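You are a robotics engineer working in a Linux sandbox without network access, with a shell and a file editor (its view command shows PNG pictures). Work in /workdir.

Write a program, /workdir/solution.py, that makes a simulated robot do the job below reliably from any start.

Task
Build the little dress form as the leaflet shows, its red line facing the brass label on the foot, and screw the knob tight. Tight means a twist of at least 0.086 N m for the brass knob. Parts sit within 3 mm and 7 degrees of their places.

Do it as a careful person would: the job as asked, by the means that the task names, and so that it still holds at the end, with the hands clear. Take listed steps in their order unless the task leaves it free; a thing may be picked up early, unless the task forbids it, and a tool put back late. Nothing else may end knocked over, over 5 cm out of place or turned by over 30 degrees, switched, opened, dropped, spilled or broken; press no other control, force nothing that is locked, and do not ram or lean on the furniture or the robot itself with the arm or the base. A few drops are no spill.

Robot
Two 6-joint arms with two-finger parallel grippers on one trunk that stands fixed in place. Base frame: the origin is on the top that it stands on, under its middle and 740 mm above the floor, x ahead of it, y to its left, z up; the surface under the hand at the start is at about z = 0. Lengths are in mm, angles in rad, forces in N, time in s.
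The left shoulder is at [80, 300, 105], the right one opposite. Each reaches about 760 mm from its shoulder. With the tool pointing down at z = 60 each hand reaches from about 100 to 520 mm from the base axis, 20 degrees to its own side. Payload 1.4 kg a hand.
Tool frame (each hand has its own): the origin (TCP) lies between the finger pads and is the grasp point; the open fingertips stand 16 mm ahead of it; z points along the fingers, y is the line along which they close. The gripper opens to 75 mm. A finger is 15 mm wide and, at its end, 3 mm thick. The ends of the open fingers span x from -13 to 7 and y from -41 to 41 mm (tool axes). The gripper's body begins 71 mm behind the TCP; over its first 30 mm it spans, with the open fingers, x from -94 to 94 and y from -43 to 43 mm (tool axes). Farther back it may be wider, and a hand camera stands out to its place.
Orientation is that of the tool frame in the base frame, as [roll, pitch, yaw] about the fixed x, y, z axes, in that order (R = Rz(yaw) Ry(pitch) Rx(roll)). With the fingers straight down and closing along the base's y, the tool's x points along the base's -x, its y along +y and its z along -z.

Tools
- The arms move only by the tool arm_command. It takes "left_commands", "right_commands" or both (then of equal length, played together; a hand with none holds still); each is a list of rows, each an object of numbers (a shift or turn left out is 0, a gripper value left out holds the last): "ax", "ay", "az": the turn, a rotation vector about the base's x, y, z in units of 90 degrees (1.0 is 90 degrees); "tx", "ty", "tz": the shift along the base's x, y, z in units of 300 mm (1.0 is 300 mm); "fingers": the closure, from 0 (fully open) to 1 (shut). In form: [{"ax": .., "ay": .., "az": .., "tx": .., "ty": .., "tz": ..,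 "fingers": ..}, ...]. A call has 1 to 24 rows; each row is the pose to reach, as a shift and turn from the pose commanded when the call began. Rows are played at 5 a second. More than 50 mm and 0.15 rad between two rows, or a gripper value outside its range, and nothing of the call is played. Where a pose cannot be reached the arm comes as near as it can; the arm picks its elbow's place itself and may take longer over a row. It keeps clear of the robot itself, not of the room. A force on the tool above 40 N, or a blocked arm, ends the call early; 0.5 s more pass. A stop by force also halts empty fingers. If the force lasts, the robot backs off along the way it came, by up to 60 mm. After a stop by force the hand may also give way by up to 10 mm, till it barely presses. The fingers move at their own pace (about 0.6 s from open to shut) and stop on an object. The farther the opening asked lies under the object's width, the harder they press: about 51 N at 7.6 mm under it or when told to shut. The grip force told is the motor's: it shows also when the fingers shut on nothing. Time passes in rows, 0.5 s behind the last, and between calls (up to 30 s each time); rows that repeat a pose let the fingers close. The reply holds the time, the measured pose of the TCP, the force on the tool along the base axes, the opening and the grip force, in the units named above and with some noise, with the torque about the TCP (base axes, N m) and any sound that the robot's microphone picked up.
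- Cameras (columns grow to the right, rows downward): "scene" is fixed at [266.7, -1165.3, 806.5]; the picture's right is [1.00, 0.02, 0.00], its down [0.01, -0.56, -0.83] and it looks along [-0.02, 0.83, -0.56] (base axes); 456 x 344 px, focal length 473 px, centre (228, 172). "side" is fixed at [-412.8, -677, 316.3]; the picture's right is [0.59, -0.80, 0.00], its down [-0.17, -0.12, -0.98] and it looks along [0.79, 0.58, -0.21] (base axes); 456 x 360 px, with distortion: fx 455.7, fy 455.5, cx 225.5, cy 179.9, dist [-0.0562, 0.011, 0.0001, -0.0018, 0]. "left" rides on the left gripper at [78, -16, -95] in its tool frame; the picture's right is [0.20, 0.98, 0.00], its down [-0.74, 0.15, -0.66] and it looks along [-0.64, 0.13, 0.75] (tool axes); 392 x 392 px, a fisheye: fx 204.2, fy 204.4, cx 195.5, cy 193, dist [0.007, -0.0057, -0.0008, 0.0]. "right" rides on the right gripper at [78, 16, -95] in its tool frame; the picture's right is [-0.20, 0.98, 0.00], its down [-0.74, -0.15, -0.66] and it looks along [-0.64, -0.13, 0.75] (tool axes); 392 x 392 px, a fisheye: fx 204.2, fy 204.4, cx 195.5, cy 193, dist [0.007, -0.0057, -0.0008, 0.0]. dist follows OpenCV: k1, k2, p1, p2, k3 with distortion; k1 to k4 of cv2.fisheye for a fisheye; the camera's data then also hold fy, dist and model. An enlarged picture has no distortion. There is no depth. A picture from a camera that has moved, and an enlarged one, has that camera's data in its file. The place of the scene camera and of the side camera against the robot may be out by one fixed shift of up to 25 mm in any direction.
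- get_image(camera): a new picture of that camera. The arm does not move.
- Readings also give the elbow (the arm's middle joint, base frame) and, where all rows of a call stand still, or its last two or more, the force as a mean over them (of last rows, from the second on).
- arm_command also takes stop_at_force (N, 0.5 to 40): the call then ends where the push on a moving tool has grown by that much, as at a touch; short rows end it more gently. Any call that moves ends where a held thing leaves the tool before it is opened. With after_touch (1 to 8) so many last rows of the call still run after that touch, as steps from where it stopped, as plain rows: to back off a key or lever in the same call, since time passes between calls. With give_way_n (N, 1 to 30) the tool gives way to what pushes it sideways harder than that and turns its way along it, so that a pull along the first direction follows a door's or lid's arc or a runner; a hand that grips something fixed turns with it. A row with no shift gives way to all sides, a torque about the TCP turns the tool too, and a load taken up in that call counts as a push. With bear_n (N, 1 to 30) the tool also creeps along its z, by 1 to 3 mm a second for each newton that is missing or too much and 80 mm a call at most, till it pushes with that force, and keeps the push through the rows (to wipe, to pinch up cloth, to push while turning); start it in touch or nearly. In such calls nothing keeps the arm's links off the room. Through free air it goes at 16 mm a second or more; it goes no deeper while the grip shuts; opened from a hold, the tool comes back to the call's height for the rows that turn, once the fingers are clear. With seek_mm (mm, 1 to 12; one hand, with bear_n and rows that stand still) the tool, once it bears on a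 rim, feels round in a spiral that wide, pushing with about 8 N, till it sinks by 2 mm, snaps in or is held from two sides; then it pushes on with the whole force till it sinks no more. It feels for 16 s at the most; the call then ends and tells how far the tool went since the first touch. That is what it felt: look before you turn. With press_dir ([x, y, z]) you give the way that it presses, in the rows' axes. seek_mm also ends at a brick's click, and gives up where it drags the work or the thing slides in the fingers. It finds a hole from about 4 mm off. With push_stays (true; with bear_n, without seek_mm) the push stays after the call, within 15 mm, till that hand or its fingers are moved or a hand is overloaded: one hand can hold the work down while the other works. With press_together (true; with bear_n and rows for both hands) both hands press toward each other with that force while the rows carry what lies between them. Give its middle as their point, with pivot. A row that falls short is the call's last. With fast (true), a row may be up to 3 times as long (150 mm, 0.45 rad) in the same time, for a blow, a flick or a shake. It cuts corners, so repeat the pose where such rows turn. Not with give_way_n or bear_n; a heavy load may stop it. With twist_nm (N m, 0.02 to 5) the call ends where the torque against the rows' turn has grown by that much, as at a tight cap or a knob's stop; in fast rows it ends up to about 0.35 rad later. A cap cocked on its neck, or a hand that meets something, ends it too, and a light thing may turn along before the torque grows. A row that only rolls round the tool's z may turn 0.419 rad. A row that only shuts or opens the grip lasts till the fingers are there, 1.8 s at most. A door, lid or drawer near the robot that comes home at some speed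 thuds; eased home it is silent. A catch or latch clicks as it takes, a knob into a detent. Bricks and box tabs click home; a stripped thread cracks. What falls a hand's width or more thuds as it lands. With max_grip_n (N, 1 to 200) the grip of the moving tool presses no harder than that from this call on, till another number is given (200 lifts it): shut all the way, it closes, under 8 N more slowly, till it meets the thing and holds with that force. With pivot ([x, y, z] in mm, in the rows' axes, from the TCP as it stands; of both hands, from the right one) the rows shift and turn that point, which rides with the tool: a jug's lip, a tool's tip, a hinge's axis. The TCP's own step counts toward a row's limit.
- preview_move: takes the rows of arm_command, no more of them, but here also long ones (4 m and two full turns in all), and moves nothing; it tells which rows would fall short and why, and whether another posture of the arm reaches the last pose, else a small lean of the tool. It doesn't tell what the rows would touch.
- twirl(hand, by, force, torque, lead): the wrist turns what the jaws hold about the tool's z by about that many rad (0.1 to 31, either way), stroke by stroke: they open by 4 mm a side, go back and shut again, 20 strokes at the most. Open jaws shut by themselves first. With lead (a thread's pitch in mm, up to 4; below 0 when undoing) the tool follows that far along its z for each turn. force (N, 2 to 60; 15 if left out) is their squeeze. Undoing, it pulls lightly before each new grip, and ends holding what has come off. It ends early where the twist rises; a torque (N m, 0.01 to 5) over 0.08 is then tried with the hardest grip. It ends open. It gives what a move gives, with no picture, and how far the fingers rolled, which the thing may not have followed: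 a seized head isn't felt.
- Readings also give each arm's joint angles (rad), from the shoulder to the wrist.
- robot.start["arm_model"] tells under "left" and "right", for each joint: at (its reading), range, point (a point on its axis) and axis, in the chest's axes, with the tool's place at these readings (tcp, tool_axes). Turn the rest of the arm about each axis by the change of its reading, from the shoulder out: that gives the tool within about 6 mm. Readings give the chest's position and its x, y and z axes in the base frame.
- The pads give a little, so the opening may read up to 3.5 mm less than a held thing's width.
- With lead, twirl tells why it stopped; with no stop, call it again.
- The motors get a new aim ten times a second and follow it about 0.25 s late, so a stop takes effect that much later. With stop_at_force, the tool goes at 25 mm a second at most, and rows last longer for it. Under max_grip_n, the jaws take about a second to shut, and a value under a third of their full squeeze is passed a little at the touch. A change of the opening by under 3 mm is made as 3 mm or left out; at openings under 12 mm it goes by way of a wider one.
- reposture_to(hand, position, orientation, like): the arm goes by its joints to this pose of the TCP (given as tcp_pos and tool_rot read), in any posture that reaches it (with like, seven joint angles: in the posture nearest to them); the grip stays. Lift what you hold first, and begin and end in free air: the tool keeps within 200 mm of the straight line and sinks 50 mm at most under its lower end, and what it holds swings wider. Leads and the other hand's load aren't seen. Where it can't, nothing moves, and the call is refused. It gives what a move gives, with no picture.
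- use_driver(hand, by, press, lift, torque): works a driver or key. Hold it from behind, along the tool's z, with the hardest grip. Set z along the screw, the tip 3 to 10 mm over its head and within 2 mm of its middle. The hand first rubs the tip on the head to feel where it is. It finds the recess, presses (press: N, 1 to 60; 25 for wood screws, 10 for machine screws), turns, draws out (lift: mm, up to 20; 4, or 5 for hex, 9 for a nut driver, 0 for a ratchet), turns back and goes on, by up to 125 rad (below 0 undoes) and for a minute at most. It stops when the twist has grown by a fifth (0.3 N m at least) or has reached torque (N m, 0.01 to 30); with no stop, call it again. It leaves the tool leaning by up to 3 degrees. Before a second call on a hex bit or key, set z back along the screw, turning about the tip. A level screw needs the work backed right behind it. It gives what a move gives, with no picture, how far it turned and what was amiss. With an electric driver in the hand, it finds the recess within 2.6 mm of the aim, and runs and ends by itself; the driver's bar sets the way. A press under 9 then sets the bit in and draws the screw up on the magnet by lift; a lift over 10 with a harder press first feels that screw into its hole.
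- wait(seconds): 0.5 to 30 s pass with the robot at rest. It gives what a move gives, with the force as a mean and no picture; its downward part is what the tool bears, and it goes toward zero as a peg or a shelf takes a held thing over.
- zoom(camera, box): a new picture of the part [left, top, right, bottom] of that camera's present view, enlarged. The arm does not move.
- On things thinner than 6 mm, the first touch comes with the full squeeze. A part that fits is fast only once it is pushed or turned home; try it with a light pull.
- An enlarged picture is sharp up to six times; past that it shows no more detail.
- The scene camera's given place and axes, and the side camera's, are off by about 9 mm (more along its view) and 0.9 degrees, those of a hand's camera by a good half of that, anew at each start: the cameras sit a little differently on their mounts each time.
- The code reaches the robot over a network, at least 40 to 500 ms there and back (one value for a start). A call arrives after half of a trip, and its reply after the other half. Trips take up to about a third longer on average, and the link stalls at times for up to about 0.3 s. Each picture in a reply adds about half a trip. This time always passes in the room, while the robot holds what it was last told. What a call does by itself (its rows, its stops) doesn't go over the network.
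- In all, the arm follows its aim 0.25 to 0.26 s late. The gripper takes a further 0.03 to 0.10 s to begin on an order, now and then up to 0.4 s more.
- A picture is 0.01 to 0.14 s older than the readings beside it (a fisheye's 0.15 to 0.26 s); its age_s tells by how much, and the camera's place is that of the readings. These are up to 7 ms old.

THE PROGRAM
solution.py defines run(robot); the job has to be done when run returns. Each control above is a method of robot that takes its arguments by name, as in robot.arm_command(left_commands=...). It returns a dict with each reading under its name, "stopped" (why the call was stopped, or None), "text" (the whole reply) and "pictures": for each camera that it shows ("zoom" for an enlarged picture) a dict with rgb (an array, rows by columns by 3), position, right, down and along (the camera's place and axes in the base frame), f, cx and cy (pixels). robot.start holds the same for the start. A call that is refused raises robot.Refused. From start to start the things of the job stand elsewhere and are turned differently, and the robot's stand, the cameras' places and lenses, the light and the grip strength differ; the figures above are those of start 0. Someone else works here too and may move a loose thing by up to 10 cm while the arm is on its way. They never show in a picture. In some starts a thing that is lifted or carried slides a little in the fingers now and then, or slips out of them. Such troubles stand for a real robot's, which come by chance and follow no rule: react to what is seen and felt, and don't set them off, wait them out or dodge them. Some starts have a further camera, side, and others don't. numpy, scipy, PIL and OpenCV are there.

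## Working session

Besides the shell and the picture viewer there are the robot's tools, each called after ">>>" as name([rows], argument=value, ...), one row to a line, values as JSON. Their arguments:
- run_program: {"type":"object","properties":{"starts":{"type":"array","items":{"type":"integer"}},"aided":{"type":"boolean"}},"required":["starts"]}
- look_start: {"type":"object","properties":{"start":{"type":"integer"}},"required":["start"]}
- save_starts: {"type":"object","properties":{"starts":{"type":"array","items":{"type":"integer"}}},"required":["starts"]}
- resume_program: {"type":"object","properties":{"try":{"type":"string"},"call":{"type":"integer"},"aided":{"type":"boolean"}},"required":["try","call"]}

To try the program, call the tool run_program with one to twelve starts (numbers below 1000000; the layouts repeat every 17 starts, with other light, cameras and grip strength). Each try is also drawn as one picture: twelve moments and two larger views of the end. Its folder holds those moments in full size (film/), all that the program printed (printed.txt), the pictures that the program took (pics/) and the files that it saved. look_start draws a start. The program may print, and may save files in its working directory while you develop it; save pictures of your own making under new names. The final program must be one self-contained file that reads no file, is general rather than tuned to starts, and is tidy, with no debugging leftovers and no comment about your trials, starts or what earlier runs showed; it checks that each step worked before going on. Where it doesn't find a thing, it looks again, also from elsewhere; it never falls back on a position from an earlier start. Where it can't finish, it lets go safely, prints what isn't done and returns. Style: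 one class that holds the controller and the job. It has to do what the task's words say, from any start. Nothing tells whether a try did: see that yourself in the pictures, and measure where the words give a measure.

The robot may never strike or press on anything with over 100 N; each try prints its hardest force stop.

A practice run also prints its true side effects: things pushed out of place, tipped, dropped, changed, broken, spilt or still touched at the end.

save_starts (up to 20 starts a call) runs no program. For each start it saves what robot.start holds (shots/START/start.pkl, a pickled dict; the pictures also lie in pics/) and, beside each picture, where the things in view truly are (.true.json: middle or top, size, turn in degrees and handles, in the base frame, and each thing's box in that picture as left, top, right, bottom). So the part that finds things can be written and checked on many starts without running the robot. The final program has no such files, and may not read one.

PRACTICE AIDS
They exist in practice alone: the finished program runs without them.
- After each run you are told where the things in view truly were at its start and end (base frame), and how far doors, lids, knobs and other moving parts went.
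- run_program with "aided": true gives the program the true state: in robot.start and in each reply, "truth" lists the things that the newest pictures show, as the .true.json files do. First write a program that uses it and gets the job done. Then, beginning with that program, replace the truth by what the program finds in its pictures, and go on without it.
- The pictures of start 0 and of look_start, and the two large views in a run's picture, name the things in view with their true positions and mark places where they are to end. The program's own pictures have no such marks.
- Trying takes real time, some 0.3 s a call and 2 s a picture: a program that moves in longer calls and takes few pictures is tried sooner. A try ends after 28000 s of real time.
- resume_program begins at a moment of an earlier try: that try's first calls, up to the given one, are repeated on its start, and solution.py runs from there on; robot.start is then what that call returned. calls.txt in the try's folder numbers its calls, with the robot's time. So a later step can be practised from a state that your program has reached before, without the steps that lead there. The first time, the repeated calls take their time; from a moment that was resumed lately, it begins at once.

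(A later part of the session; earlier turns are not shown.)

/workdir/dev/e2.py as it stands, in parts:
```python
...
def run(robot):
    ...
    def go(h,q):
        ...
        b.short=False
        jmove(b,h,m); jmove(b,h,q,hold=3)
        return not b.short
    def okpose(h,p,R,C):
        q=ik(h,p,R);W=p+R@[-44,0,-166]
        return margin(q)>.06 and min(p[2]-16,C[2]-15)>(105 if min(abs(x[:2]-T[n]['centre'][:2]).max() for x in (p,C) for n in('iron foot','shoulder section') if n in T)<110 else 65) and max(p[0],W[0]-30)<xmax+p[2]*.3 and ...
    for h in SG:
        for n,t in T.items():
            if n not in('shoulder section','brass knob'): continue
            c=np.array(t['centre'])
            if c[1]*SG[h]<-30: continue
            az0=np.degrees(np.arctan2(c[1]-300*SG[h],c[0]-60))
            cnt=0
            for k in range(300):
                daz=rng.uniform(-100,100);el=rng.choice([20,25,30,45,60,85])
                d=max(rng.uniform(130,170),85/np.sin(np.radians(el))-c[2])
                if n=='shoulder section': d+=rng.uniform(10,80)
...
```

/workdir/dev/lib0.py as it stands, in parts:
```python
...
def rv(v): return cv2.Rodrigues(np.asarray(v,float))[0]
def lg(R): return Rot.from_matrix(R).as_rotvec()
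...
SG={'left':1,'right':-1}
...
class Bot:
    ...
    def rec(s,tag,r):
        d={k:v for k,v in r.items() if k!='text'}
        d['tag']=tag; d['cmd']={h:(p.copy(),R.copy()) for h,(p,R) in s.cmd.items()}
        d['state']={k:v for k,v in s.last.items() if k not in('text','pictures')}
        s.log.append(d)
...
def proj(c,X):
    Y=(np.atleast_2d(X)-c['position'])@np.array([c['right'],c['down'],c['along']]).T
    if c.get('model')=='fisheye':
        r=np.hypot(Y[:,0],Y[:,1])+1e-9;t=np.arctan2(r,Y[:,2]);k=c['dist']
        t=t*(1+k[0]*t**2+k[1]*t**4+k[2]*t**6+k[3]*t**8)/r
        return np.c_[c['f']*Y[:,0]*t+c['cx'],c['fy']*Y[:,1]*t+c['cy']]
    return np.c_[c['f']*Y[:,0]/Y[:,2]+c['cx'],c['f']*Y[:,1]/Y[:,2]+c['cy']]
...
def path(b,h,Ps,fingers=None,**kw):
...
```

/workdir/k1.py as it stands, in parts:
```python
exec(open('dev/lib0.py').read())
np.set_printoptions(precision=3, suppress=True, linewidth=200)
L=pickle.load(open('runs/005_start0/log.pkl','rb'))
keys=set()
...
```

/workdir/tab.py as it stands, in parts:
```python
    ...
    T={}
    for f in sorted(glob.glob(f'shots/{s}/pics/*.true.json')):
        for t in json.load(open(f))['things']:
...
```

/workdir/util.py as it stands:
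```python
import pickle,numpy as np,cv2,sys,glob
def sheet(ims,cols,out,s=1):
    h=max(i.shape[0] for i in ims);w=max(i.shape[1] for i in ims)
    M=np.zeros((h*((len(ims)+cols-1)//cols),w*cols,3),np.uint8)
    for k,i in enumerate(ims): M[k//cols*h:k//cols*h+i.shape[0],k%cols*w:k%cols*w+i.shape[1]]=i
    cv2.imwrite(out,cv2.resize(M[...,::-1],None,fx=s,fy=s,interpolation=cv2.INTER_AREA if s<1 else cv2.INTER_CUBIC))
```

View /workdir/v/a.png

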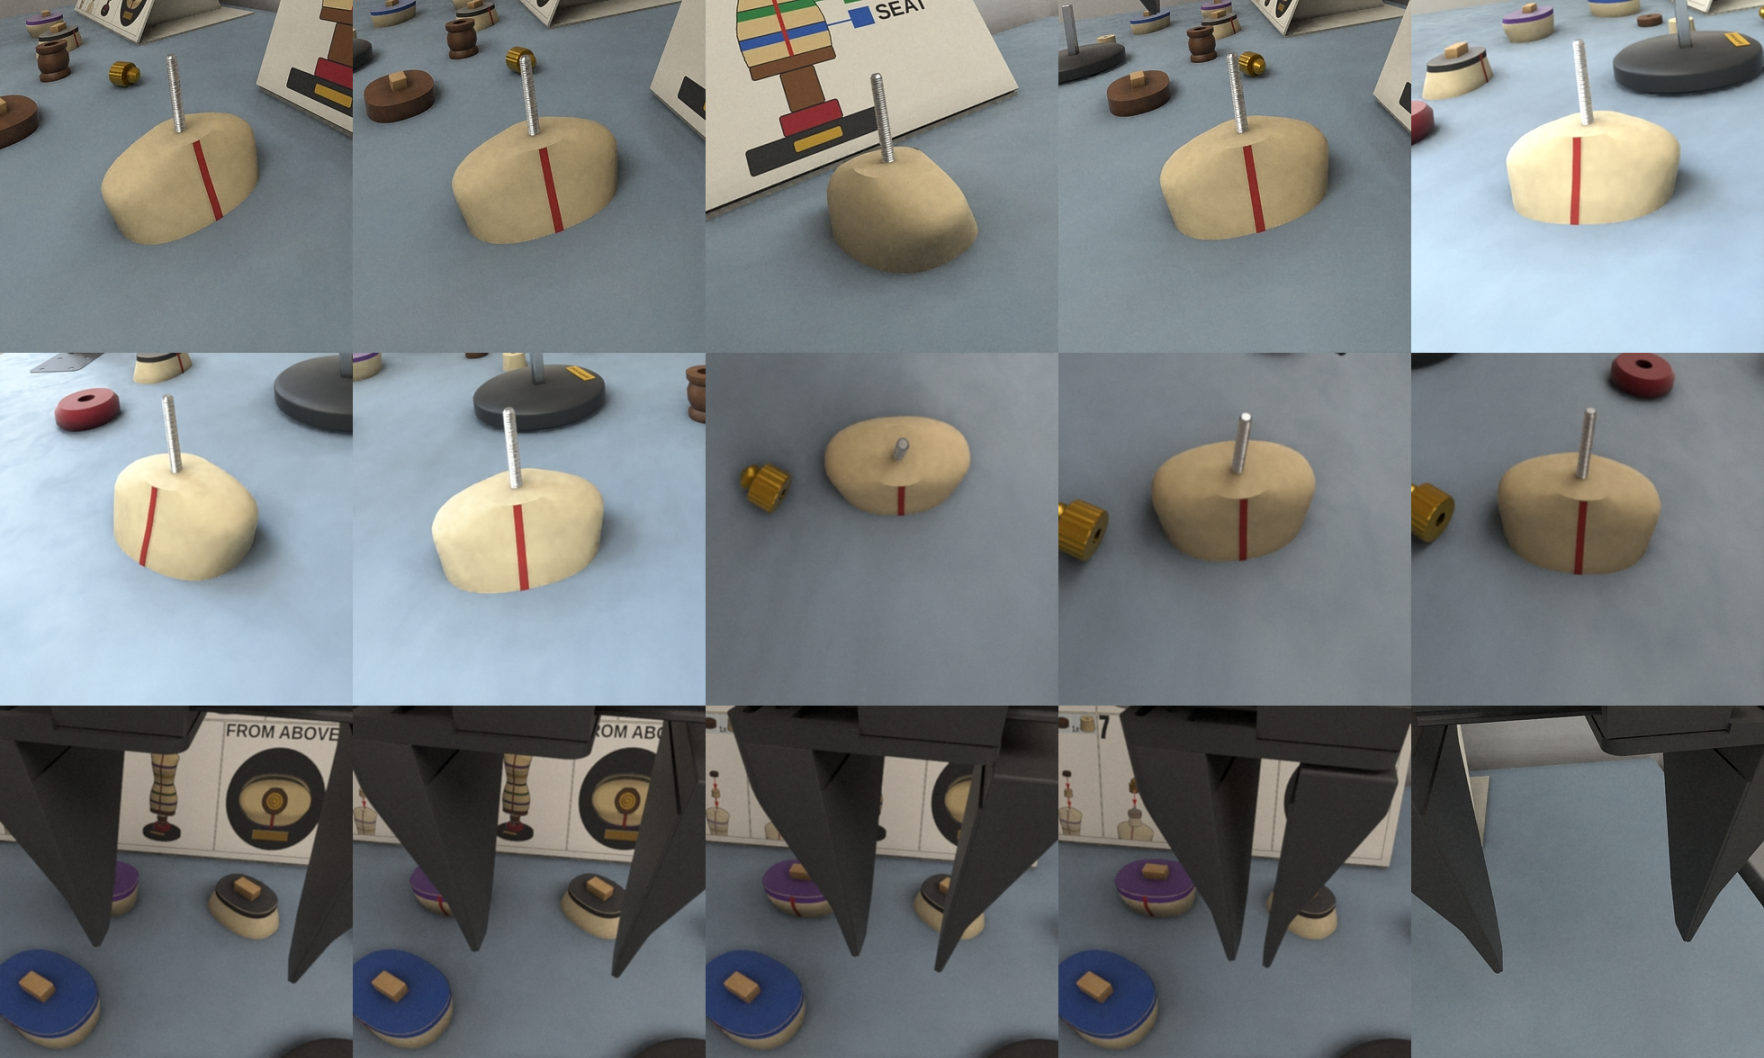

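```bash
cd /workdir && cat > dev/vis.py <<'E'
def unit(v):
    return v / (np.linalg.norm(v, axis=-1, keepdims=True) + 1e-12)


def oval(power=2.0, count=40):
    """Unit outline of a superellipse; its last and first points lie either side of the front (-y)."""
    t = (np.arange(count) + 0.5) * 2 * np.pi / count - np.pi / 2
    c = np.c_[np.cos(t), np.sin(t)]
    return c / ((np.abs(c) ** power).sum(1) ** (1 / power))[:, None]


def oblong(bevel_x=0.0, bevel_y=0.0):
    """Unit outline of a rectangle with cut corners."""
    x, y = 1 - bevel_x, 1 - bevel_y
    return np.array([[x, -1], [1, -y], [1, y], [x, 1], [-x, 1], [-1, y], [-1, -y], [-x, -1]])


class Solid:
    """A nearly convex body, lofted through rings (z, half length, half depth, y of the middle)."""

    def __init__(self, rings, paints, outline, creases=(), stripe=None):
        rings = np.array([list(r) + [r[1], 0.0][len(r) - 2:] for r in rings], float)
        ends = rings[[0, -1]] * [1, 1e-3, 1e-3, 1]
        z, a, b, y = np.vstack([ends[0], rings, ends[1]]).T[:, :, None]
        grid = np.stack([a * outline[:, 0], y + b * outline[:, 1], z + 0 * outline[:, 0]], -1)
        rows, count = grid.shape[:2]
        paint = np.repeat([[PAINT_NAMES.index(p)] for p in paints], count, axis=1)
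        if stripe:
            grid[stripe[0]:stripe[1] + 1, 0, 0] = STRIPE / 2
            grid[stripe[0]:stripe[1] + 1, -1, 0] = -STRIPE / 2
            paint[stripe[0]:stripe[1], -1] = PAINT_NAMES.index('red')
        after = np.roll(grid, -1, 1)
        self.points = grid.reshape(-1, 3)
        self.normals = unit(np.cross(after[:-1] - grid[1:], after[1:] - grid[:-1])).reshape(-1, 3)
        self.centres = ((grid[:-1] + grid[1:] + after[:-1] + after[1:]) / 4).reshape(-1, 3)
        self.areas = np.linalg.norm(np.cross(after[:-1] - grid[1:], after[1:] - grid[:-1]), axis=-1).ravel() / 2
        self.paints = paint.ravel()
        index = np.arange(rows * count).reshape(rows, count)
        around = np.stack([index[1:-1], np.roll(index, -1, 1)[1:-1], index[:-2], index[1:-1]], -1).reshape(-1, 4)
        upward = np.stack([index[:-1], index[1:], np.roll(index, 1, 1)[:-1], index[:-1]], -1).reshape(-1, 4)
        edges = np.vstack([around, upward])
        self.ends, self.faces = edges[:, :2], edges[:, 2:]
        self.marked = self.paints[self.faces[:, 0]] != self.paints[self.faces[:, 1]]
        self.marked[:len(around)] |= np.isin(around[:, 0] // count - 1, creases)
        planes = ConvexHull(self.points).equations
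        self.planes = planes[np.unique(np.round(planes * [12, 12, 12, 1]), axis=0, return_index=True)[1]]
        self.middle = (self.points.min(0) + self.points.max(0)) / 2
        self.radius = np.linalg.norm(self.points - self.middle, axis=1).max()

    def hides(self, eye, points, grow=-0.35):
        """Which of the points lie behind this body, seen from the eye (all in its own axes)."""
        ray = points - eye
        t = np.clip(ray @ (self.middle - eye) / (ray * ray).sum(1), 0, 1)
        near = np.linalg.norm(eye + t[:, None] * ray - self.middle, axis=1) < self.radius + max(grow, 0)
        hidden = np.zeros(len(points), bool)
        if near.any():
            slope = ray[near] @ self.planes[:, :3].T
            cut = (grow - self.planes[:, 3] - self.planes[:, :3] @ eye) / np.where(slope == 0, 1e-9, slope)
            enter = np.where(slope < 0, cut, 0).max(1)
            hidden[near] = enter < np.where(slope >= 0, cut, 1).min(1).clip(max=1)
        return hidden

    def edge_samples(self, eye, spacing):
        """Points on the outline and the marked lines as seen from the eye, about `spacing` rad apart."""
        facing = (self.normals * unit(eye - self.centres)).sum(1)[self.faces]
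        rim = (facing[:, 0] > 0) != (facing[:, 1] > 0)
        chosen = np.flatnonzero(rim | (self.marked & (facing.min(1) > 0.12)))
        a, b = self.points[self.ends[chosen, 0]], self.points[self.ends[chosen, 1]]
        run = np.r_[0, np.cumsum(np.linalg.norm(unit(a - eye) - unit(b - eye), axis=1))]
        at = np.arange(spacing / 2, run[-1], spacing)
        k = np.searchsorted(run, at) - 1
        share = ((at - run[k]) / (run[k + 1] - run[k]))[:, None]
        edge = chosen[k]
        faces = np.where((facing[edge, 0] > 0)[:, None], self.faces[edge], self.faces[edge, ::-1])
        along = unit(b - a)[k]
        across = self.centres[faces[:, 1]] - self.centres[faces[:, 0]]
        across -= along * (across * along).sum(1, keepdims=True)
        outward = np.where(rim[edge, None], self.normals[faces].sum(1), across)
        return dict(point=a[k] + share * (b - a)[k], along=along, outward=unit(outward), edge=edge, share=share,
                    inner=self.paints[faces[:, 0]], outer=np.where(rim[edge], -1, self.paints[faces[:, 1]]))


class Picture:
    """A hand camera's picture: projection in the camera's own axes, and colours against the table's."""

    def __init__(self, data, table):
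        self.rgb = data['rgb']
        self.focal = np.array([data['f'], data.get('fy', data['f'])])
        self.centre = np.array([data['cx'], data['cy']])
        self.dist = data['dist'] if data.get('model') == 'fisheye' else None
        self.size = np.array(self.rgb.shape[1::-1])
        smooth = cv2.GaussianBlur(self.rgb.astype(np.float32), (0, 0), 0.6)
        self.colour = (np.log(smooth + DARK) @ OPPONENT.T - table).astype(np.float32)

    def project(self, points):
        if self.dist is None:
            return points[..., :2] / np.maximum(points[..., 2:], 1) * self.focal + self.centre + PIXEL_SHIFT[0]
        r = np.linalg.norm(points[..., :2], axis=-1, keepdims=True) + 1e-9
        t = np.arctan2(r, points[..., 2:])
        t = t * np.polyval([*self.dist[::-1], 1], t * t)
        return points[..., :2] * t / r * self.focal + self.centre + PIXEL_SHIFT[1]

    def rays(self, pixels):
        xy = (pixels - self.centre) / self.focal
        if self.dist is None:
            return unit(np.c_[xy, np.ones(len(xy))])
        r = t = np.linalg.norm(xy, axis=1) + 1e-9
        for _ in range(4):
            t = r / np.polyval([*self.dist[::-1], 1], t * t)
        return np.c_[xy * (np.sin(t) / r)[:, None], np.cos(t)]

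    def shows(self, pixels, border=3):
        inside = ((pixels > border) & (pixels < self.size - 1 - border)).all(-1)
        if self.dist is not None:
            inside &= np.linalg.norm(pixels - self.centre, axis=-1) < FISHEYE_RIM - border
        return inside

    def colours_at(self, pixels):
        flat = pixels.reshape(len(pixels), -1, 2).astype(np.float32)
        found = cv2.remap(self.colour, flat, None, cv2.INTER_LINEAR, borderMode=cv2.BORDER_REPLICATE)
        return found.reshape(pixels.shape[:-1] + (3,))

    @staticmethod
    def likeness(colour, paint):
        """0 to 1: how well colours fit the paints (one paint for each first index)."""
        shape = (-1,) + (1,) * (colour.ndim - 2)
        d = colour - PAINT_MEAN[paint].reshape(shape + (3,))
        d = np.einsum('n...j,nij->n...i', d, PAINT_WHITEN[paint])
        return 1 / (1 + ((d * d).sum(-1) / 9) ** 3)

    def find_edges(self, pixel, normal, inner, outer, reach):
        """The likeliest edges along each normal: their offsets in pixels and their scores."""
        gap = 2 if self.dist is not None else 3
        steps = np.arange(-reach - gap - 1, reach + gap + 2)
        side = normal[:, ::-1] * [1, -1]
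        line = pixel[:, None] + steps[:, None] * normal[:, None]
        colour = sum(self.colours_at(line + s * side[:, None]) for s in (-1.2, 0, 1.2)) / 3
        first = self.likeness(colour, inner)
        second = np.where((outer < 0)[:, None], 1 - 0.7 * first, self.likeness(colour, outer))
        light = np.exp(colour[..., :1] * 0.5)
        tone = np.concatenate([light * 2, colour[..., 1:] * light * [1.2, 1.6]], -1)
        slope = np.linalg.norm(tone[:, 2:] - tone[:, :-2], axis=-1)[:, gap - 1:1 - gap or None]
        left, mid, right = slope[:, :-2], slope[:, 1:-1], slope[:, 2:]
        score = (mid > left) * (mid >= right) * mid ** 2 / (mid ** 2 + 0.08 ** 2) * (mid > 0.03)
        score *= first[:, 1:-2 * gap - 1] * second[:, 2 * gap + 1:-1] * self.shows(line[:, gap + 1:-gap - 1], gap + 1)
        offset = steps[gap + 1:-gap - 1] + 0.5 * (left - right) / np.minimum(left - 2 * mid + right, -1e-6)
        best = np.argsort(-score, axis=1)[:, :4]
        return np.take_along_axis(offset, best, 1), np.take_along_axis(score, best, 1)
E
cat > dev/geo0.py <<'E'
from scipy.spatial import ConvexHull
DARK=8.0;FISHEYE_RIM=228;STRIPE=4.0;PIXEL_SHIFT=[np.zeros(2),np.zeros(2)]
OPPONENT=np.array([[1/3,1/3,1/3],[1,0,-1],[-.5,1,-.5]])
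_c=dict(table=(150,165,185),cream=(205,180,140),wood=(210,160,110),brown=(105,68,48),yellow=(225,185,55),green=(65,130,70),blue=(50,75,145),purple=(110,60,135),red=(160,55,58),black=(65,65,65),brass=(170,125,35),steel=(150,150,150),label=(205,160,60),hole=(50,35,28),felt=(160,55,62),iron=(65,65,65))
PAINT_NAMES=list(_c)
PAINT_MEAN=(np.log(np.array(list(_c.values()))+8.)-np.log(np.array(_c['table'])+8.))@OPPONENT.T
PAINT_WHITEN=np.array([np.diag(1/np.array([.3,.05+.15*abs(m[1]),.04+.2*abs(m[2])])) for m in PAINT_MEAN])
PAINT_WHITEN[PAINT_NAMES.index('steel')]=np.diag(1/np.array([.4,.15,.05]))
PAINT_WHITEN[PAINT_NAMES.index('hole')]=np.diag(1/np.array([.5,.35,.2]))
import os
if os.path.exists('/workdir/paint.pkl'): PAINT_MEAN,PAINT_WHITEN=pickle.load(open('/workdir/paint.pkl','rb'))
def tenon(z,p): return Solid([(z,p['ta'],p['tb']),(z+p['th']-.6,p['ta'],p['tb']),(z+p['th'],p['ta']-.6,p['tb']-.6)],['wood']*4,oblong(.06,.1))
def section(col):
    def f(p):
        h=p['h'];hb=h-p['band']
        r=[(0,p['a0'],p['b0'],p['y0']),(hb/2,p['a1'],p['b1'],p['y1']),(hb,p['a2'],p['b2'],p['y2']),(h,p['a3'],p['b3'],p['y3'])]
        return [Solid(r,['cream','cream','cream',col,col],oval(p['n']),stripe=(1,4)),tenon(h,p)]
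    return f
def secp(h,a0,b0,a3,b3):
    p=dict(h=h,band=5.,n=2.4,ta=10.,tb=6.,th=8.)
    for i,t in enumerate((0,(h-5)/2/h,(h-5)/h,1)): p['a%d'%i]=a0+(a3-a0)*t;p['b%d'%i]=b0+(b3-b0)*t;p['y%d'%i]=0.
    return p
def shoulder(p):
    r=[(z,p['a%d'%i],p['b%d'%i],p['y%d'%i]) for i,z in enumerate((0,9,17,23,28,p['h']))]
    return [Solid(r,['cream']*7,oval(p['n']),stripe=(1,6)),Solid([(p['h'],p['r']),(p['top']-.6,p['r']),(p['top'],p['r']-.6)],['steel']*4,oval(2,12))]
def foot(p):
    return [Solid([(0,p['r0']),(p['z1'],p['r1']),(p['z2'],p['r2']),(p['h'],p['r3'])],['iron']*5,oval(2,64)),
            Solid([(p['h'],p['w']),(p['top']-.6,p['w']),(p['top'],p['w']-.6)],['steel']*4,oblong(.1,.1)),
            Solid([(p['lz']-.1,p['la'],p['lb'],p['ly']),(p['lz'],p['la'],p['lb'],p['ly'])],['label']*3,oblong(1e-3,1e-3))]
def turned(paint,zs,crease):
    def f(p):
        r=[(z,p['r%d'%i]) for i,z in enumerate(zs+[p['h']])]
        return [Solid([(0,p['hole'])]+r+[(p['h'],p['hole'])],['hole']+[paint]*(len(r)+1)+['hole'],oval(2,32),creases=[len(r)] if crease else [])]
    return f
def sleeve(p):
    b=['brown']
    return [Solid([(0,p['r0']),(p['z1'],p['r1']),(p['z2'],p['r2'])],b*4,oval(2,32)),
            Solid([(p['z2'],p['r2']),(14,p['r3']),(19,p['r4']),(24,p['r5']),(p['z6'],p['r6'])],b*6,oval(2,32)),
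            Solid([(p['z6'],p['r6']),(p['z7'],p['r7']),(p['h'],p['r8']),(p['h'],p['hole'])],b*4+['hole'],oval(2,32),creases=[2])]
def knob(p):
    b=['brass']
    return [Solid([(0,p['hole']),(0,p['r0']),(p['z1'],p['r0']),(p['z2'],p['r2'])],['hole']+b*4,oval(2,24)),
            Solid([(p['z2'],p['r3']),(p['z4'],p['r4']),(p['z5'],p['r5']),(p['h'],p['r6'])],b*5,oval(2,16))]
def plate(p): return [Solid([(0,p['a'],p['b']),(p['h'],p['a'],p['b'])],['brown']*3,oval(p['n']),creases=[1]),tenon(p['h'],p)]
BUILD={'iron foot':foot,'felt ring':turned('felt',[0,4,9,14],False),'turned sleeve':sleeve,'oval plate':plate,'seat section':section('blue'),'hip section':section('green'),'waist section':section('black'),'midriff section':section('yellow'),'bust section':section('purple'),'shoulder section':shoulder,'neck section':turned('cream',[0,6,12],True),'neck disc':turned('brown',[0,8.5],False),'brass knob':knob}
GEO={'iron foot':dict(r0=60,r1=60,z1=12,r2=58,z2=15,r3=50,h=16.5,w=5,top=83,lz=16.8,la=20,lb=6,ly=-40),
'felt ring':dict(r0=21,r1=25,r2=26,r3=25,r4=21,h=18,hole=7.5),
'turned sleeve':dict(r0=16,r1=16,z1=5,r2=12.5,z2=9,r3=15,r4=16,r5=15,r6=12.5,z6=29,r7=16,z7=31,r8=16,h=36,hole=7.5),
'oval plate':dict(a=40,b=27,h=14,n=2.4,ta=10.,tb=6.,th=8.),
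'seat section':secp(27,40,27,42.5,29),'hip section':secp(29,42.5,29,37,26),'waist section':secp(27,37,26,28,20),'midriff section':secp(27,28,20,33,25),'bust section':secp(31,33,25,38.5,29),
'shoulder section':dict(h=33,n=2.4,r=2.5,top=71,a0=38.5,a1=40,a2=41.5,a3=39,a4=30,a5=15,b0=27.5,b1=25,b2=22,b3=19.5,b4=17,b5=14,**{'y%d'%i:0. for i in range(6)}),
'neck section':dict(r0=14.5,r1=13.5,r2=13,r3=13,h=18,hole=3.3),'neck disc':dict(r0=15.5,r1=15.5,r2=14.3,h=10,hole=3.3),
'brass knob':dict(hole=3,r0=11,z1=16,z2=17.5,r2=9.5,r3=4.5,z4=22,r4=6.5,z5=24,r5=6,h=28,r6=2.5)}
if os.path.exists('/workdir/geo.pkl'):
    for n,p in pickle.load(open('/workdir/geo.pkl','rb')).items(): GEO[n].update({k:v for k,v in p.items() if k in GEO[n]})
E
cat > off.py <<'E'
from util import *
exec(open('dev/lib0.py').read());exec(open('dev/geo0.py').read());exec(open('dev/vis.py').read())
import json
def truthpose(t):
    R=rv([0,0,np.radians(t['yaw'])]);c=np.array(t['centre'],float)
    if t['name']=='brass knob':
        R=R@rv([np.pi/2,0,0]);return R,c-R@[0,0,14]
    return R,c*[1,1,0]
def load(run):
    L=pickle.load(open(run+'/log.pkl','rb'));s=run.split('start')[1]
    T={}
    for f in glob.glob(f'shots/{s}/pics/*.true.json'):
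        for t in json.load(open(f))['things']:
            if t['name'] in GEO: T[t['name']]=t
    V=[]
    for i,d in enumerate(L):
        if d['tag'].startswith('img'):
            h=d['tag'].split(':')[1]
            if run.endswith('005_start0') and i>200: continue
            c=d['pictures'][h];z=L[i+1]['pictures']['zoom']
            tr={t['name']:t for t in d.get('truth',[]) if t['name'] in GEO}
            V.append(dict(run=run,h=h,tag=d['tag'].split(':')[2],pics=[c,z],state=d['state'],R0=np.array([c['right'],c['down'],c['along']]).T,p0=np.array(c['position'],float),moved={n:t for n,t in tr.items() if abs(np.array(t['centre'])-T[n]['centre']).max()>2},cmd=d['cmd'][h]))
    for v in V:
        u,_,w=np.linalg.svd(v['R0']);v['R0']=u@w
    tab={}
    for h in SG:
        cs=[]
        for v in V:
            if v['h']!=h: continue
            P=Picture(v['pics'][0],0);g=np.mgrid[20:380:12,10:150:8].reshape(2,-1).T.astype(float)
            r=P.rays(g)@v['R0'].T;X=v['p0']+r*(-v['p0'][2]/np.minimum(r[:,2],-1e-3))[:,None]
            ok=(r[:,2]<-.5)&(X[:,0]>100)&(X[:,0]<480)&(abs(X[:,1])<500)&P.shows(g)
            cs.append(P.colours_at(g[:,None])[ok,0])
        tab[h]=np.median(np.vstack(cs),0)
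    return V,T,tab
RUNS=['runs/005_start0']+sorted(glob.glob('runs/007*'))+sorted(glob.glob('runs/008*'))
def samples(P,R,p,objs,M,spacing=4,only=None):
    """objs: name->(R,p) world. returns merged samples in camera frame"""
    out=[]
    for n,(Ro,po) in objs.items():
        if only and n not in only: continue
        if not P.shows(P.project(((po-p)@R)[None]),-60*P.focal[0]/np.linalg.norm(po-p))[0] or ((po-p)@R)[2]<0: continue
        for k,S in enumerate(M[n]):
            s=S.edge_samples((p-po)@Ro,spacing/P.focal[0])
            s['X']=s['point']@Ro.T+po;s['T']=s['along']@Ro.T;s['O']=s['outward']@Ro.T
            s['name']=np.array([n]*len(s['X']),object);s['solid']=np.full(len(s['X']),k);out.append(s)
    if not out: return None
    s={k:np.concatenate([o[k] for o in out]) for k in out[0]}
    Y=(s['X']-p)@R;u=P.project(Y);ok=P.shows(u)&(Y[:,2]>10)
    s={k:v[ok] for k,v in s.items()};hid=np.zeros(ok.sum(),bool)
    for n,(Ro,po) in objs.items():
        for k,S in enumerate(M[n]):
            hid|=S.hides((p-po)@Ro,(s['X']-po)@Ro)&~((s['name']==n)&(s['solid']==k))
    s={k:v[~hid] for k,v in s.items()}
    if not len(s['X']): return None
    Y=(s['X']-p)@R;u=P.project(Y);t=unit(P.project(Y+s['T']@R*.1)-u);nn=t[:,::-1]*[1,-1]
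    nn*=np.sign(((P.project(Y+s['O']@R*.1)-u)*nn).sum(1))[:,None]
    s['u']=u;s['n']=nn;s['Y']=Y
    s['g']=np.stack([((P.project(Y+e*.01)-u)*nn).sum(1)/.01 for e in np.eye(3)],1)
    return s
def draw(P,s,good=None,scale=2):
    im=cv2.resize(P.rgb,None,fx=scale,fy=scale,interpolation=cv2.INTER_CUBIC)
    if s is not None:
        for i,u in enumerate(s['u']):
            cv2.circle(im,tuple(np.round(((u+.5)*scale-.5)*16).astype(int).tolist()),16,(0,255,0) if good is None or good[i] else (255,0,255),-1,cv2.LINE_AA,4)
    return im
E
cat > k2.py <<'E'
exec(open('off.py').read())
M={n:BUILD[n](GEO[n]) for n in GEO}
V,T,tab=load('runs/007_start2');print(tab)
objs={n:truthpose(t) for n,t in T.items()}
ims=[]
for v in V[::5][:6]:
    for c in v['pics']:
        P=Picture(c,tab[v['h']]);t0=time.time();s=samples(P,v['R0'],v['p0'],objs,M);print(time.time()-t0)
        ims.append(draw(P,s,scale=1))
sheet(ims,4,'v/a.png',1.1)
E
python3 k2.py
```

```text
{'left': array([ 4.81, -0.09,  0.  ], dtype=float32), 'right': array([ 4.93, -0.17,  0.01], dtype=float32)}
0.006984710693359375
0.006120920181274414
0.00597381591796875
0.0025048255920410156
0.004171133041381836
0.002394437789916992
0.0070858001708984375
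0.0032050609588623047
0.004362583160400391
0.002403736114501953
0.0041353702545166016
0.0027174949645996094
```

View /workdir/v/a.png

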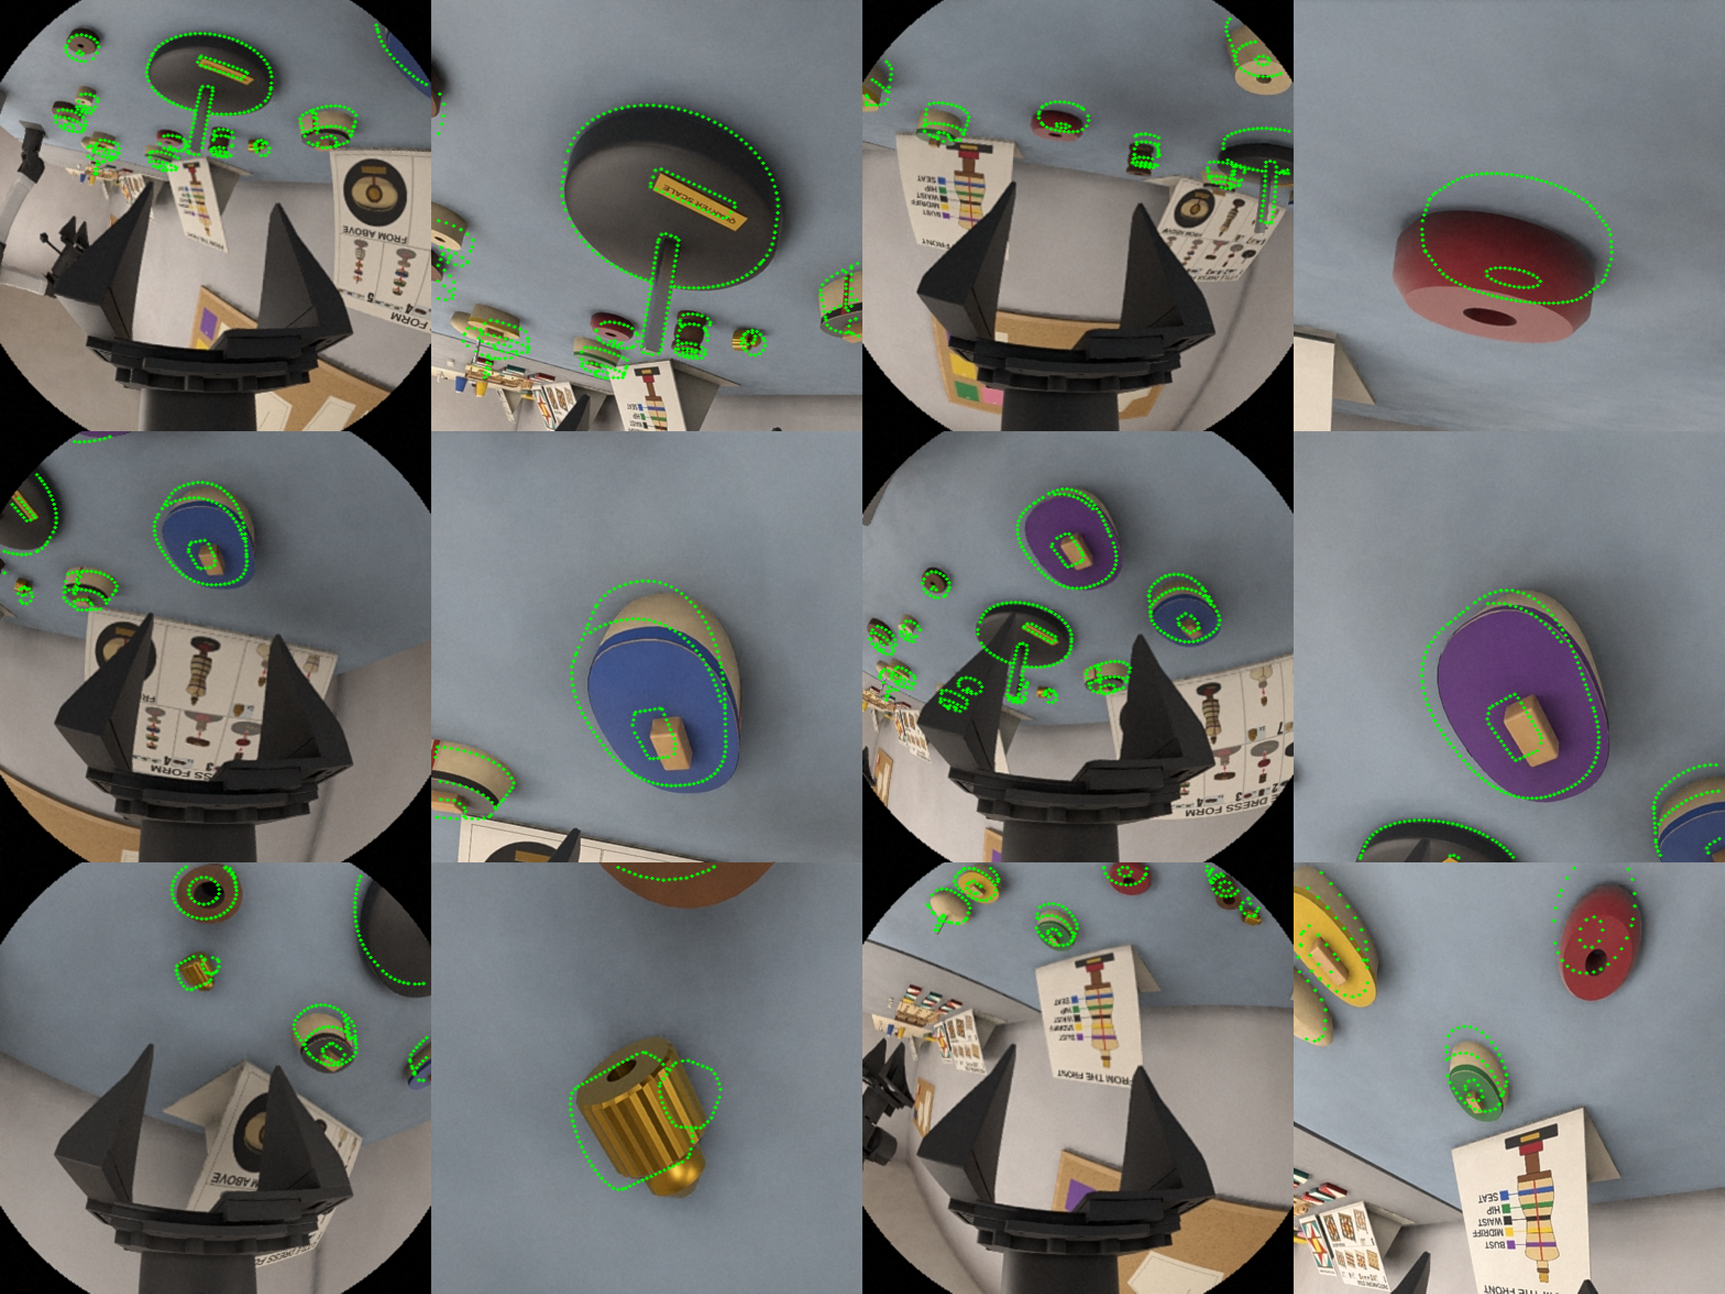

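```bash
cd /workdir && cat >> off.py <<'E'
def choose(off,sc,d,sig):
    w=sc*np.exp(-.5*((off-d[:,None])/sig)**2);k=w.argmax(1);i=np.arange(len(k))
    return off[i,k]-d,w[i,k]/(w.sum(1)+.08)
def coarse(P,s,R):
    a=np.radians(np.arange(-7,7.1,.5));best=None
    sub=slice(None,None,max(1,len(s['u'])//250));Y=s['Y'][sub];nn=s['n'][sub];inn=s['inner'][sub]
    g=np.array([(x,y,0) for x in a for y in a]);Yr=Y[:,None]+np.cross(Y[:,None],g[None]);u=P.project(Yr)
    sc=(P.likeness(P.colours_at(u-1.5*nn[:,None]),inn)*(1-P.likeness(P.colours_at(u+2*nn[:,None]),inn))*P.shows(u)).mean(0)
    k=sc.argmax();return R@rv(g[k]),sc[k]
def fitview(v,objs,M,tab,sched=((0,10,5),(0,6,2.5),(0,4,1.2),(1,12,4),(1,6,1.5))):
    Ps=[Picture(c,tab[v['h']]) for c in v['pics']];R,p=v['R'],v['p']
    for two,reach,sig in sched:
        S=[]
        for i,P in enumerate(Ps[:two+1]):
            s=samples(P,R,p,objs,M,3 if i==0 else 5)
            if s is None: continue
            k=1 if i or not two else .4
            s['off'],s['sc']=P.find_edges(s['u'],s['n'],s['inner'],s['outer'],max(3,int(reach*k)));s['sig']=max(sig*k,.9)
            s['J']=np.c_[-s['g'],np.cross(s['g'],s['Y'])];S.append(s)
        x=np.zeros(6);x0=np.r_[(p-v['p0'])@R,lg(v['R0'].T@R)];L=np.diag([1/15**2]*3+[1/.06**2]*3)
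        for it in range(4):
            H=L.copy();b=-L@(x+x0)
            for s in S:
                r,w=choose(s['off'],s['sc'],s['J']@x,s['sig']);s['w']=w;w=w/s['sig']**2/4
                H+=s['J'].T@(w[:,None]*s['J']);b+=s['J'].T@(w*r)
            x+=np.linalg.solve(H,b)
        p=p+R@x[:3];R=R@rv(x[3:])
    v['R'],v['p']=R,p;v['q']=[float((s['w']>.4).mean()) for s in S];v['H']=H
E
cat > ba0.py <<'E'
exec(open('off.py').read())
M={n:BUILD[n](GEO[n]) for n in GEO};D=[]
for run in RUNS:
    V,T,tab=load(run);O={n:truthpose(t) for n,t in T.items()}
    for v in V:
        objs={n:o for n,o in O.items() if n not in v['moved'] and n!='brass knob'}
        P=Picture(v['pics'][0],tab[v['h']]);s=samples(P,v['R0'],v['p0'],objs,M,3)
        if s is None: v['q']=[0];v['R'],v['p']=v['R0'],v['p0'];continue
        v['R'],c=coarse(P,s,v['R0']);v['p']=v['p0'];fitview(v,objs,M,tab)
    # knob yaw
    c=np.array(T['brass knob']['centre'],float);best=[]
    for yaw in range(0,360,6):
        R=rv([0,0,np.radians(yaw)])@rv([np.pi/2,0,0]);o={'brass knob':(R,c-R@[0,0,14])};t=0
        for v in V:
            if v['tag']=='brass knob':
                P=v.setdefault('P',None) or Picture(v['pics'][1],tab[v['h']]);v['P']=P;s=samples(P,v['R'],v['p'],o,M,5)
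                if s is not None: t+=(P.likeness(P.colours_at((s['u']-4*s['n'])[:,None]),s['inner'])*(1-P.likeness(P.colours_at((s['u']+4*s['n'])[:,None]),s['inner']))).mean()
        best.append((t,yaw,o))
    t,yaw,o=max(best,key=lambda x:x[0]);O.update(o)
    for v in V: v.pop('P',None)
    if t==0: O.pop('brass knob')
    print(run,len(V),tab,'knob',t,yaw,T['brass knob']['yaw'],np.percentile([v['q'][-1] for v in V],[10,50,90]))
    D.append(dict(run=run,V=V,T=T,tab=tab,O=O))
pickle.dump(D,open('D.pkl','wb'))
E
time python3 ba0.py
cat > ba1.py <<'E'
exec(open('off.py').read())
from scipy import sparse
import scipy.linalg
D=pickle.load(open('D.pkl','rb'))
keys=[(n,k) for n in GEO for k in GEO[n]];ki={k:i for i,k in enumerate(keys)}
FIX={('brass knob','h'),('felt ring','h'),('turned sleeve','h')} if 0 else set()
for it,(reach,sig) in enumerate(eval(sys.argv[1])):
    M={n:BUILD[n](GEO[n]) for n in GEO};dM={}
    for n,k in keys:
        p=dict(GEO[n]);p[k]+=.01;dM[n,k]=[(a.points-b.points)/.01 for a,b in zip(BUILD[n](p),M[n])]
    N=len(keys)+4
    for d in D:
        d['oi']={n:N+3*i for i,n in enumerate(d['O'])};N+=3*len(d['O'])
        for v in d['V']: v['i']=N;N+=6
    H=np.zeros((N,N));b=np.zeros(N);stat={n:[] for n in GEO};cols=[[] for _ in PAINT_NAMES]
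    for d in D:
        for v in d['V']:
            objs={n:o for n,o in d['O'].items() if n not in v['moved']};R,p=v['R'],v['p'];v['q']=[]
            i=v['i'];L=np.r_[[1/15**2]*3,[1/.06**2]*3];H[range(i,i+6),range(i,i+6)]+=L;b[i:i+6]-=L*np.r_[(p-v['p0'])@R,lg(v['R0'].T@R)]
            v['H']=np.zeros((6,6))
            for z,c in enumerate(v['pics']):
                P=Picture(c,d['tab'][v['h']]);s=samples(P,R,p,objs,M,4 if z else 3)
                if s is None: continue
                k=1 if z else .5;sg=max(sig*k,.8)
                off,sc=P.find_edges(s['u'],s['n'],s['inner'],s['outer'],max(3,int(reach*k)))
                r,w=choose(off,sc,np.zeros(len(off)),sg);v['q'].append((w>.4).mean())
                if v['q'][-1]<.25: continue
                gw=s['g']@R.T
                for n in set(s['name']):
                    m=s['name']==n;Ro,po=objs[n]
                    big=z and v['tag']==n
                    if big: stat[n].append(np.c_[r[m]/np.linalg.norm(gw[m],axis=1),w[m]])
                    Js=np.zeros((m.sum(),len(GEO[n])));go=gw[m]@Ro;so=s['solid'][m];ed=s['edge'][m];sh=s['share'][m]
                    if z:
                      for j,kk in enumerate(GEO[n]):
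                        for q,S in enumerate(M[n]):
                            mm=so==q;e=S.ends[ed[mm]];dp=dM[n,kk][q];Js[mm,j]=((dp[e[:,0]]*(1-sh[mm])+dp[e[:,1]]*sh[mm])*go[mm]).sum(1)
                    pc=po+Ro@[0,0,14]*(n=='brass knob')
                    J=np.c_[-s['g'][m],np.cross(s['g'][m],s['Y'][m]),gw[m,:2],np.cross(s['X'][m]-pc,gw[m])[:,2],s['n'][m],Js]
                    idx=np.r_[i:i+6,d['oi'][n]:d['oi'][n]+3,len(keys)+2*(1-z)+np.arange(2),[ki[n,kk] for kk in GEO[n]]]
                    ww=w[m]/4*(1 if z else .7)
                    HH=J.T@(ww[:,None]*J);H[np.ix_(idx,idx)]+=HH;b[idx]+=J.T@(ww*r[m]);v['H']+=HH[:6,:6]
        for n,(Ro,po) in d['O'].items():
            t=d['T'][n];i=d['oi'][n];pts=np.vstack([S.points for S in M[n]]);c=Ro@((pts.min(0)+pts.max(0))/2)+po
            H[i,i]+=1/.4**2;H[i+1,i+1]+=1/.4**2;b[i:i+2]+=(np.array(t['centre'])-c)[:2]/.4**2;H[i+2,i+2]+=1/.3**2
    for (n,k),i in ki.items(): H[i,i]+=1/(.05 if k=='n' else 1.)**2
    H[range(len(keys),len(keys)+4),range(len(keys),len(keys)+4)]+=1
    x=scipy.linalg.solve(H,b,assume_a='pos')*1.3
    for (n,k),i in ki.items(): GEO[n][k]+=x[i]
    if it==0 and os.path.exists('shift.pkl') and 0: pass
    PIXEL_SHIFT[0]=PIXEL_SHIFT[0]+x[len(keys):len(keys)+2];PIXEL_SHIFT[1]=PIXEL_SHIFT[1]+x[len(keys)+2:len(keys)+4]
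    for d in D:
        for n,(Ro,po) in list(d['O'].items()):
            e=x[d['oi'][n]:d['oi'][n]+3];pc=po+Ro@[0,0,14]*(n=='brass knob');dR=rv([0,0,e[2]]);d['O'][n]=(dR@Ro,pc+dR@(po-pc)+[e[0],e[1],0])
        for v in d['V']:
            e=x[v['i']:v['i']+6];v['p']=v['p']+v['R']@e[:3];v['R']=v['R']@rv(e[3:])
    print(it,PIXEL_SHIFT,' '.join('%s %.2f/%.2f'%(n[:6],np.sqrt(np.average(a[:,0]**2,weights=a[:,1])),(a[:,1]>.4).mean()) for n in GEO for a in [np.vstack(stat[n])]),flush=True)
for n in GEO: print(n,' '.join('%s=%.2f'%kv for kv in GEO[n].items()))
pickle.dump(GEO,open('geo.pkl','wb'));pickle.dump(D,open('D.pkl','wb'))
E
time python3 ba1.py "[(12,5)]*3+[(8,3)]*3+[(6,2)]*3"
```

```text
runs/005_start0 49 {'left': array([ 4.72, -0.13,  0.01], dtype=float32), 'right': array([ 5.04, -0.1 , -0.  ], dtype=float32)} knob 0 0 -67.0 [0.65 0.85 0.95]
runs/007_start1 44 {'left': array([ 4.84, -0.16,  0.01], dtype=float32), 'right': array([ 4.68, -0.16,  0.01], dtype=float32)} knob 1.6999870768953702 330 53.0 [0.68 0.91 0.96]
runs/007_start11 51 {'left': array([ 4.95, -0.08, -0.01], dtype=float32), 'right': array([ 4.98, -0.15,  0.  ], dtype=float32)} knob 1.5281584231948717 246 -17.0 [0.75 0.89 0.93]
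runs/007_start15 51 {'left': array([ 4.88, -0.17,  0.03], dtype=float32), 'right': array([ 4.96, -0.16,  0.03], dtype=float32)} knob 0.6471668021642412 36 -165.0 [0.36 0.89 0.96]
runs/007_start2 48 {'left': array([ 4.81, -0.09,  0.  ], dtype=float32), 'right': array([ 4.93, -0.17,  0.01], dtype=float32)} knob 0.9249464793808615 150 -117.0 [0.72 0.88 0.96]
runs/007_start4 39 {'left': array([ 4.85, -0.32,  0.02], dtype=float32), 'right': array([ 4.84, -0.2 , -0.  ], dtype=float32)} knob 0 0 -153.0 [0.77 0.89 0.95]
runs/007_start9 42 {'left': array([ 4.86, -0.2 , -0.  ], dtype=float32), 'right': array([ 4.88, -0.18, -0.01], dtype=float32)} knob 1.5760572179911208 192 -86.0 [0.37 0.89 0.95]
runs/008_start13 30 {'left': array([ 4.76, -0.12,  0.01], dtype=float32), 'right': array([ 4.87, -0.13,  0.02], dtype=float32)} knob 1.5262977551284158 24 115.0 [0.64 0.91 0.94]
runs/008_start14 30 {'left': array([ 4.89, -0.13,  0.02], dtype=float32), 'right': array([ 5.19, -0.21,  0.01], dtype=float32)} knob 2.0836736102961866 246 -39.0 [0.77 0.89 0.95]
runs/008_start8 25 {'left': array([ 4.93, -0.1 ,  0.01], dtype=float32), 'right': array([ 4.92, -0.15,  0.01], dtype=float32)} knob 0.9337654832647964 66 154.0 [0.71 0.88 0.93]
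0 [array([-0.22, -0.39]), array([-0.54, -0.69])] iron f 1.41/0.93 felt r 0.88/0.69 turned 0.47/0.86 oval p 0.51/0.98 seat s 0.84/0.93 hip se 0.99/0.91 waist  1.03/0.95 midrif 0.74/0.89 bust s 1.17/0.91 should 0.72/0.93 neck s 0.28/0.96 neck d 0.41/0.93 brass  0.92/0.81
1 [array([-0.15, -0.03]), array([-0.42, -0.25])] iron f 0.81/0.94 felt r 0.77/0.73 turned 0.33/0.87 oval p 0.31/0.98 seat s 0.35/0.91 hip se 0.59/0.91 waist  0.55/0.97 midrif 0.43/0.88 bust s 0.40/0.92 should 0.33/0.94 neck s 0.28/0.97 neck d 0.29/0.96 brass  0.69/0.86
2 [array([-0.19, -0.23]), array([-0.46, -0.39])] iron f 0.74/0.95 felt r 0.77/0.73 turned 0.28/0.87 oval p 0.27/0.98 seat s 0.22/0.92 hip se 0.53/0.92 waist  0.30/0.98 midrif 0.45/0.88 bust s 0.28/0.93 should 0.24/0.95 neck s 0.30/1.00 neck d 0.24/0.96 brass  0.62/0.87
3 [array([-0.19,  0.03]), array([-0.44, -0.24])] iron f 0.50/0.96 felt r 0.58/0.75 turned 0.19/0.95 oval p 0.21/0.99 seat s 0.16/0.92 hip se 0.35/0.95 waist  0.22/0.97 midrif 0.34/0.88 bust s 0.20/0.93 should 0.21/0.99 neck s 0.10/1.00 neck d 0.22/0.96 brass  0.45/0.87
4 [array([-0.18,  0.01]), array([-0.44, -0.24])] iron f 0.42/0.97 felt r 0.53/0.76 turned 0.17/0.95 oval p 0.17/0.99 seat s 0.15/0.92 hip se 0.32/0.95 waist  0.21/0.98 midrif 0.29/0.87 bust s 0.19/0.93 should 0.18/0.99 neck s 0.07/1.00 neck d 0.21/0.96 brass  0.40/0.88
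5 [array([-0.2 ,  0.02]), array([-0.45, -0.25])] iron f 0.41/0.97 felt r 0.51/0.77 turned 0.18/0.90 oval p 0.17/0.99 seat s 0.14/0.93 hip se 0.31/0.95 waist  0.21/0.98 midrif 0.26/0.88 bust s 0.19/0.93 should 0.18/0.99 neck s 0.06/1.00 neck d 0.20/0.96 brass  0.38/0.88
6 [array([-0.22,  0.09]), array([-0.46, -0.2 ])] iron f 0.36/0.98 felt r 0.40/0.74 turned 0.14/0.97 oval p 0.15/0.99 seat s 0.13/0.92 hip se 0.26/0.95 waist  0.18/0.98 midrif 0.19/0.87 bust s 0.16/0.93 should 0.18/1.00 neck s 0.06/1.00 neck d 0.17/0.95 brass  0.31/0.86
7 [array([-0.22,  0.11]), array([-0.46, -0.2 ])] iron f 0.33/0.98 felt r 0.39/0.76 turned 0.14/0.91 oval p 0.14/0.99 seat s 0.13/0.93 hip se 0.25/0.95 waist  0.16/0.98 midrif 0.17/0.88 bust s 0.16/0.93 should 0.17/1.00 neck s 0.06/1.00 neck d 0.16/0.95 brass  0.28/0.87
8 [array([-0.22,  0.1 ]), array([-0.46, -0.2 ])] iron f 0.33/0.98 felt r 0.38/0.74 turned 0.14/0.91 oval p 0.14/0.99 seat s 0.13/0.93 hip se 0.24/0.95 waist  0.15/0.98 midrif 0.18/0.87 bust s 0.16/0.93 should 0.17/1.00 neck s 0.06/1.00 neck d 0.16/0.95 brass  0.26/0.87
iron foot r0=59.22 r1=60.07 z1=14.31 r2=59.43 z2=15.62 r3=54.36 h=19.37 w=4.77 top=82.88 lz=20.49 la=22.40 lb=5.83 ly=-41.60
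felt ring r0=23.25 r1=26.50 r2=25.45 r3=24.01 r4=23.54 h=16.47 hole=7.32
turned sleeve r0=15.94 r1=15.93 z1=4.84 r2=13.57 z2=8.02 r3=15.80 r4=16.05 r5=15.31 r6=13.57 z6=27.93 r7=15.52 z7=30.52 r8=16.06 h=35.94 hole=7.35
oval plate a=39.90 b=26.93 h=12.91 n=2.40 ta=10.76 tb=5.85 th=9.18
seat section h=25.90 band=5.97 n=2.39 ta=10.92 tb=5.95 th=9.08 a0=40.08 b0=27.08 y0=1.00 a1=41.95 b1=28.71 y1=1.55 a2=42.66 b2=29.11 y2=1.90 a3=42.80 b3=29.27 y3=1.92
hip section h=27.77 band=5.74 n=2.39 ta=10.93 tb=5.99 th=9.09 a0=42.67 b0=29.19 y0=1.94 a1=41.44 b1=28.58 y1=1.60 a2=38.75 b2=27.19 y2=1.21 a3=37.27 b3=26.29 y3=0.90
waist section h=25.95 band=5.96 n=2.39 ta=10.92 tb=5.94 th=8.99 a0=37.14 b0=26.10 y0=1.00 a1=33.63 b1=24.26 y1=0.55 a2=30.52 b2=22.17 y2=0.28 a3=29.68 b3=21.73 y3=-0.10
midriff section h=25.99 band=5.87 n=2.39 ta=10.90 tb=6.01 th=9.03 a0=29.41 b0=21.44 y0=-0.02 a1=30.24 b1=22.24 y1=-0.18 a2=32.07 b2=24.04 y2=-0.68 a3=33.04 b3=25.11 y3=-1.04
bust section h=29.88 band=5.81 n=2.38 ta=10.90 tb=5.88 th=9.08 a0=33.19 b0=25.08 y0=-0.98 a1=35.60 b1=28.27 y1=-2.45 a2=37.96 b2=29.05 y2=-2.76 a3=38.74 b3=27.82 y3=-1.96
shoulder section h=31.03 n=2.37 r=2.75 top=70.41 a0=38.60 a1=41.38 a2=43.19 a3=38.95 a4=28.65 a5=17.29 b0=27.61 b1=25.37 b2=22.22 b3=19.71 b4=17.18 b5=15.74 y0=-2.13 y1=-0.26 y2=0.80 y3=0.80 y4=0.42 y5=-0.25
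neck section r0=14.87 r1=13.78 r2=13.21 r3=13.12 h=18.02 hole=3.30
neck disc r0=15.12 r1=15.48 r2=14.39 h=9.71 hole=3.24
brass knob hole=3.12 r0=10.72 z1=15.67 z2=18.16 r2=3.33 r3=5.63 z4=21.36 r4=6.39 z5=22.92 r5=7.02 h=24.33 r6=5.96
real	1m11.947s
user	1m7.622s
sys	0m4.724s

real	1m38.516s
user	1m37.292s
sys	0m2.783s
```

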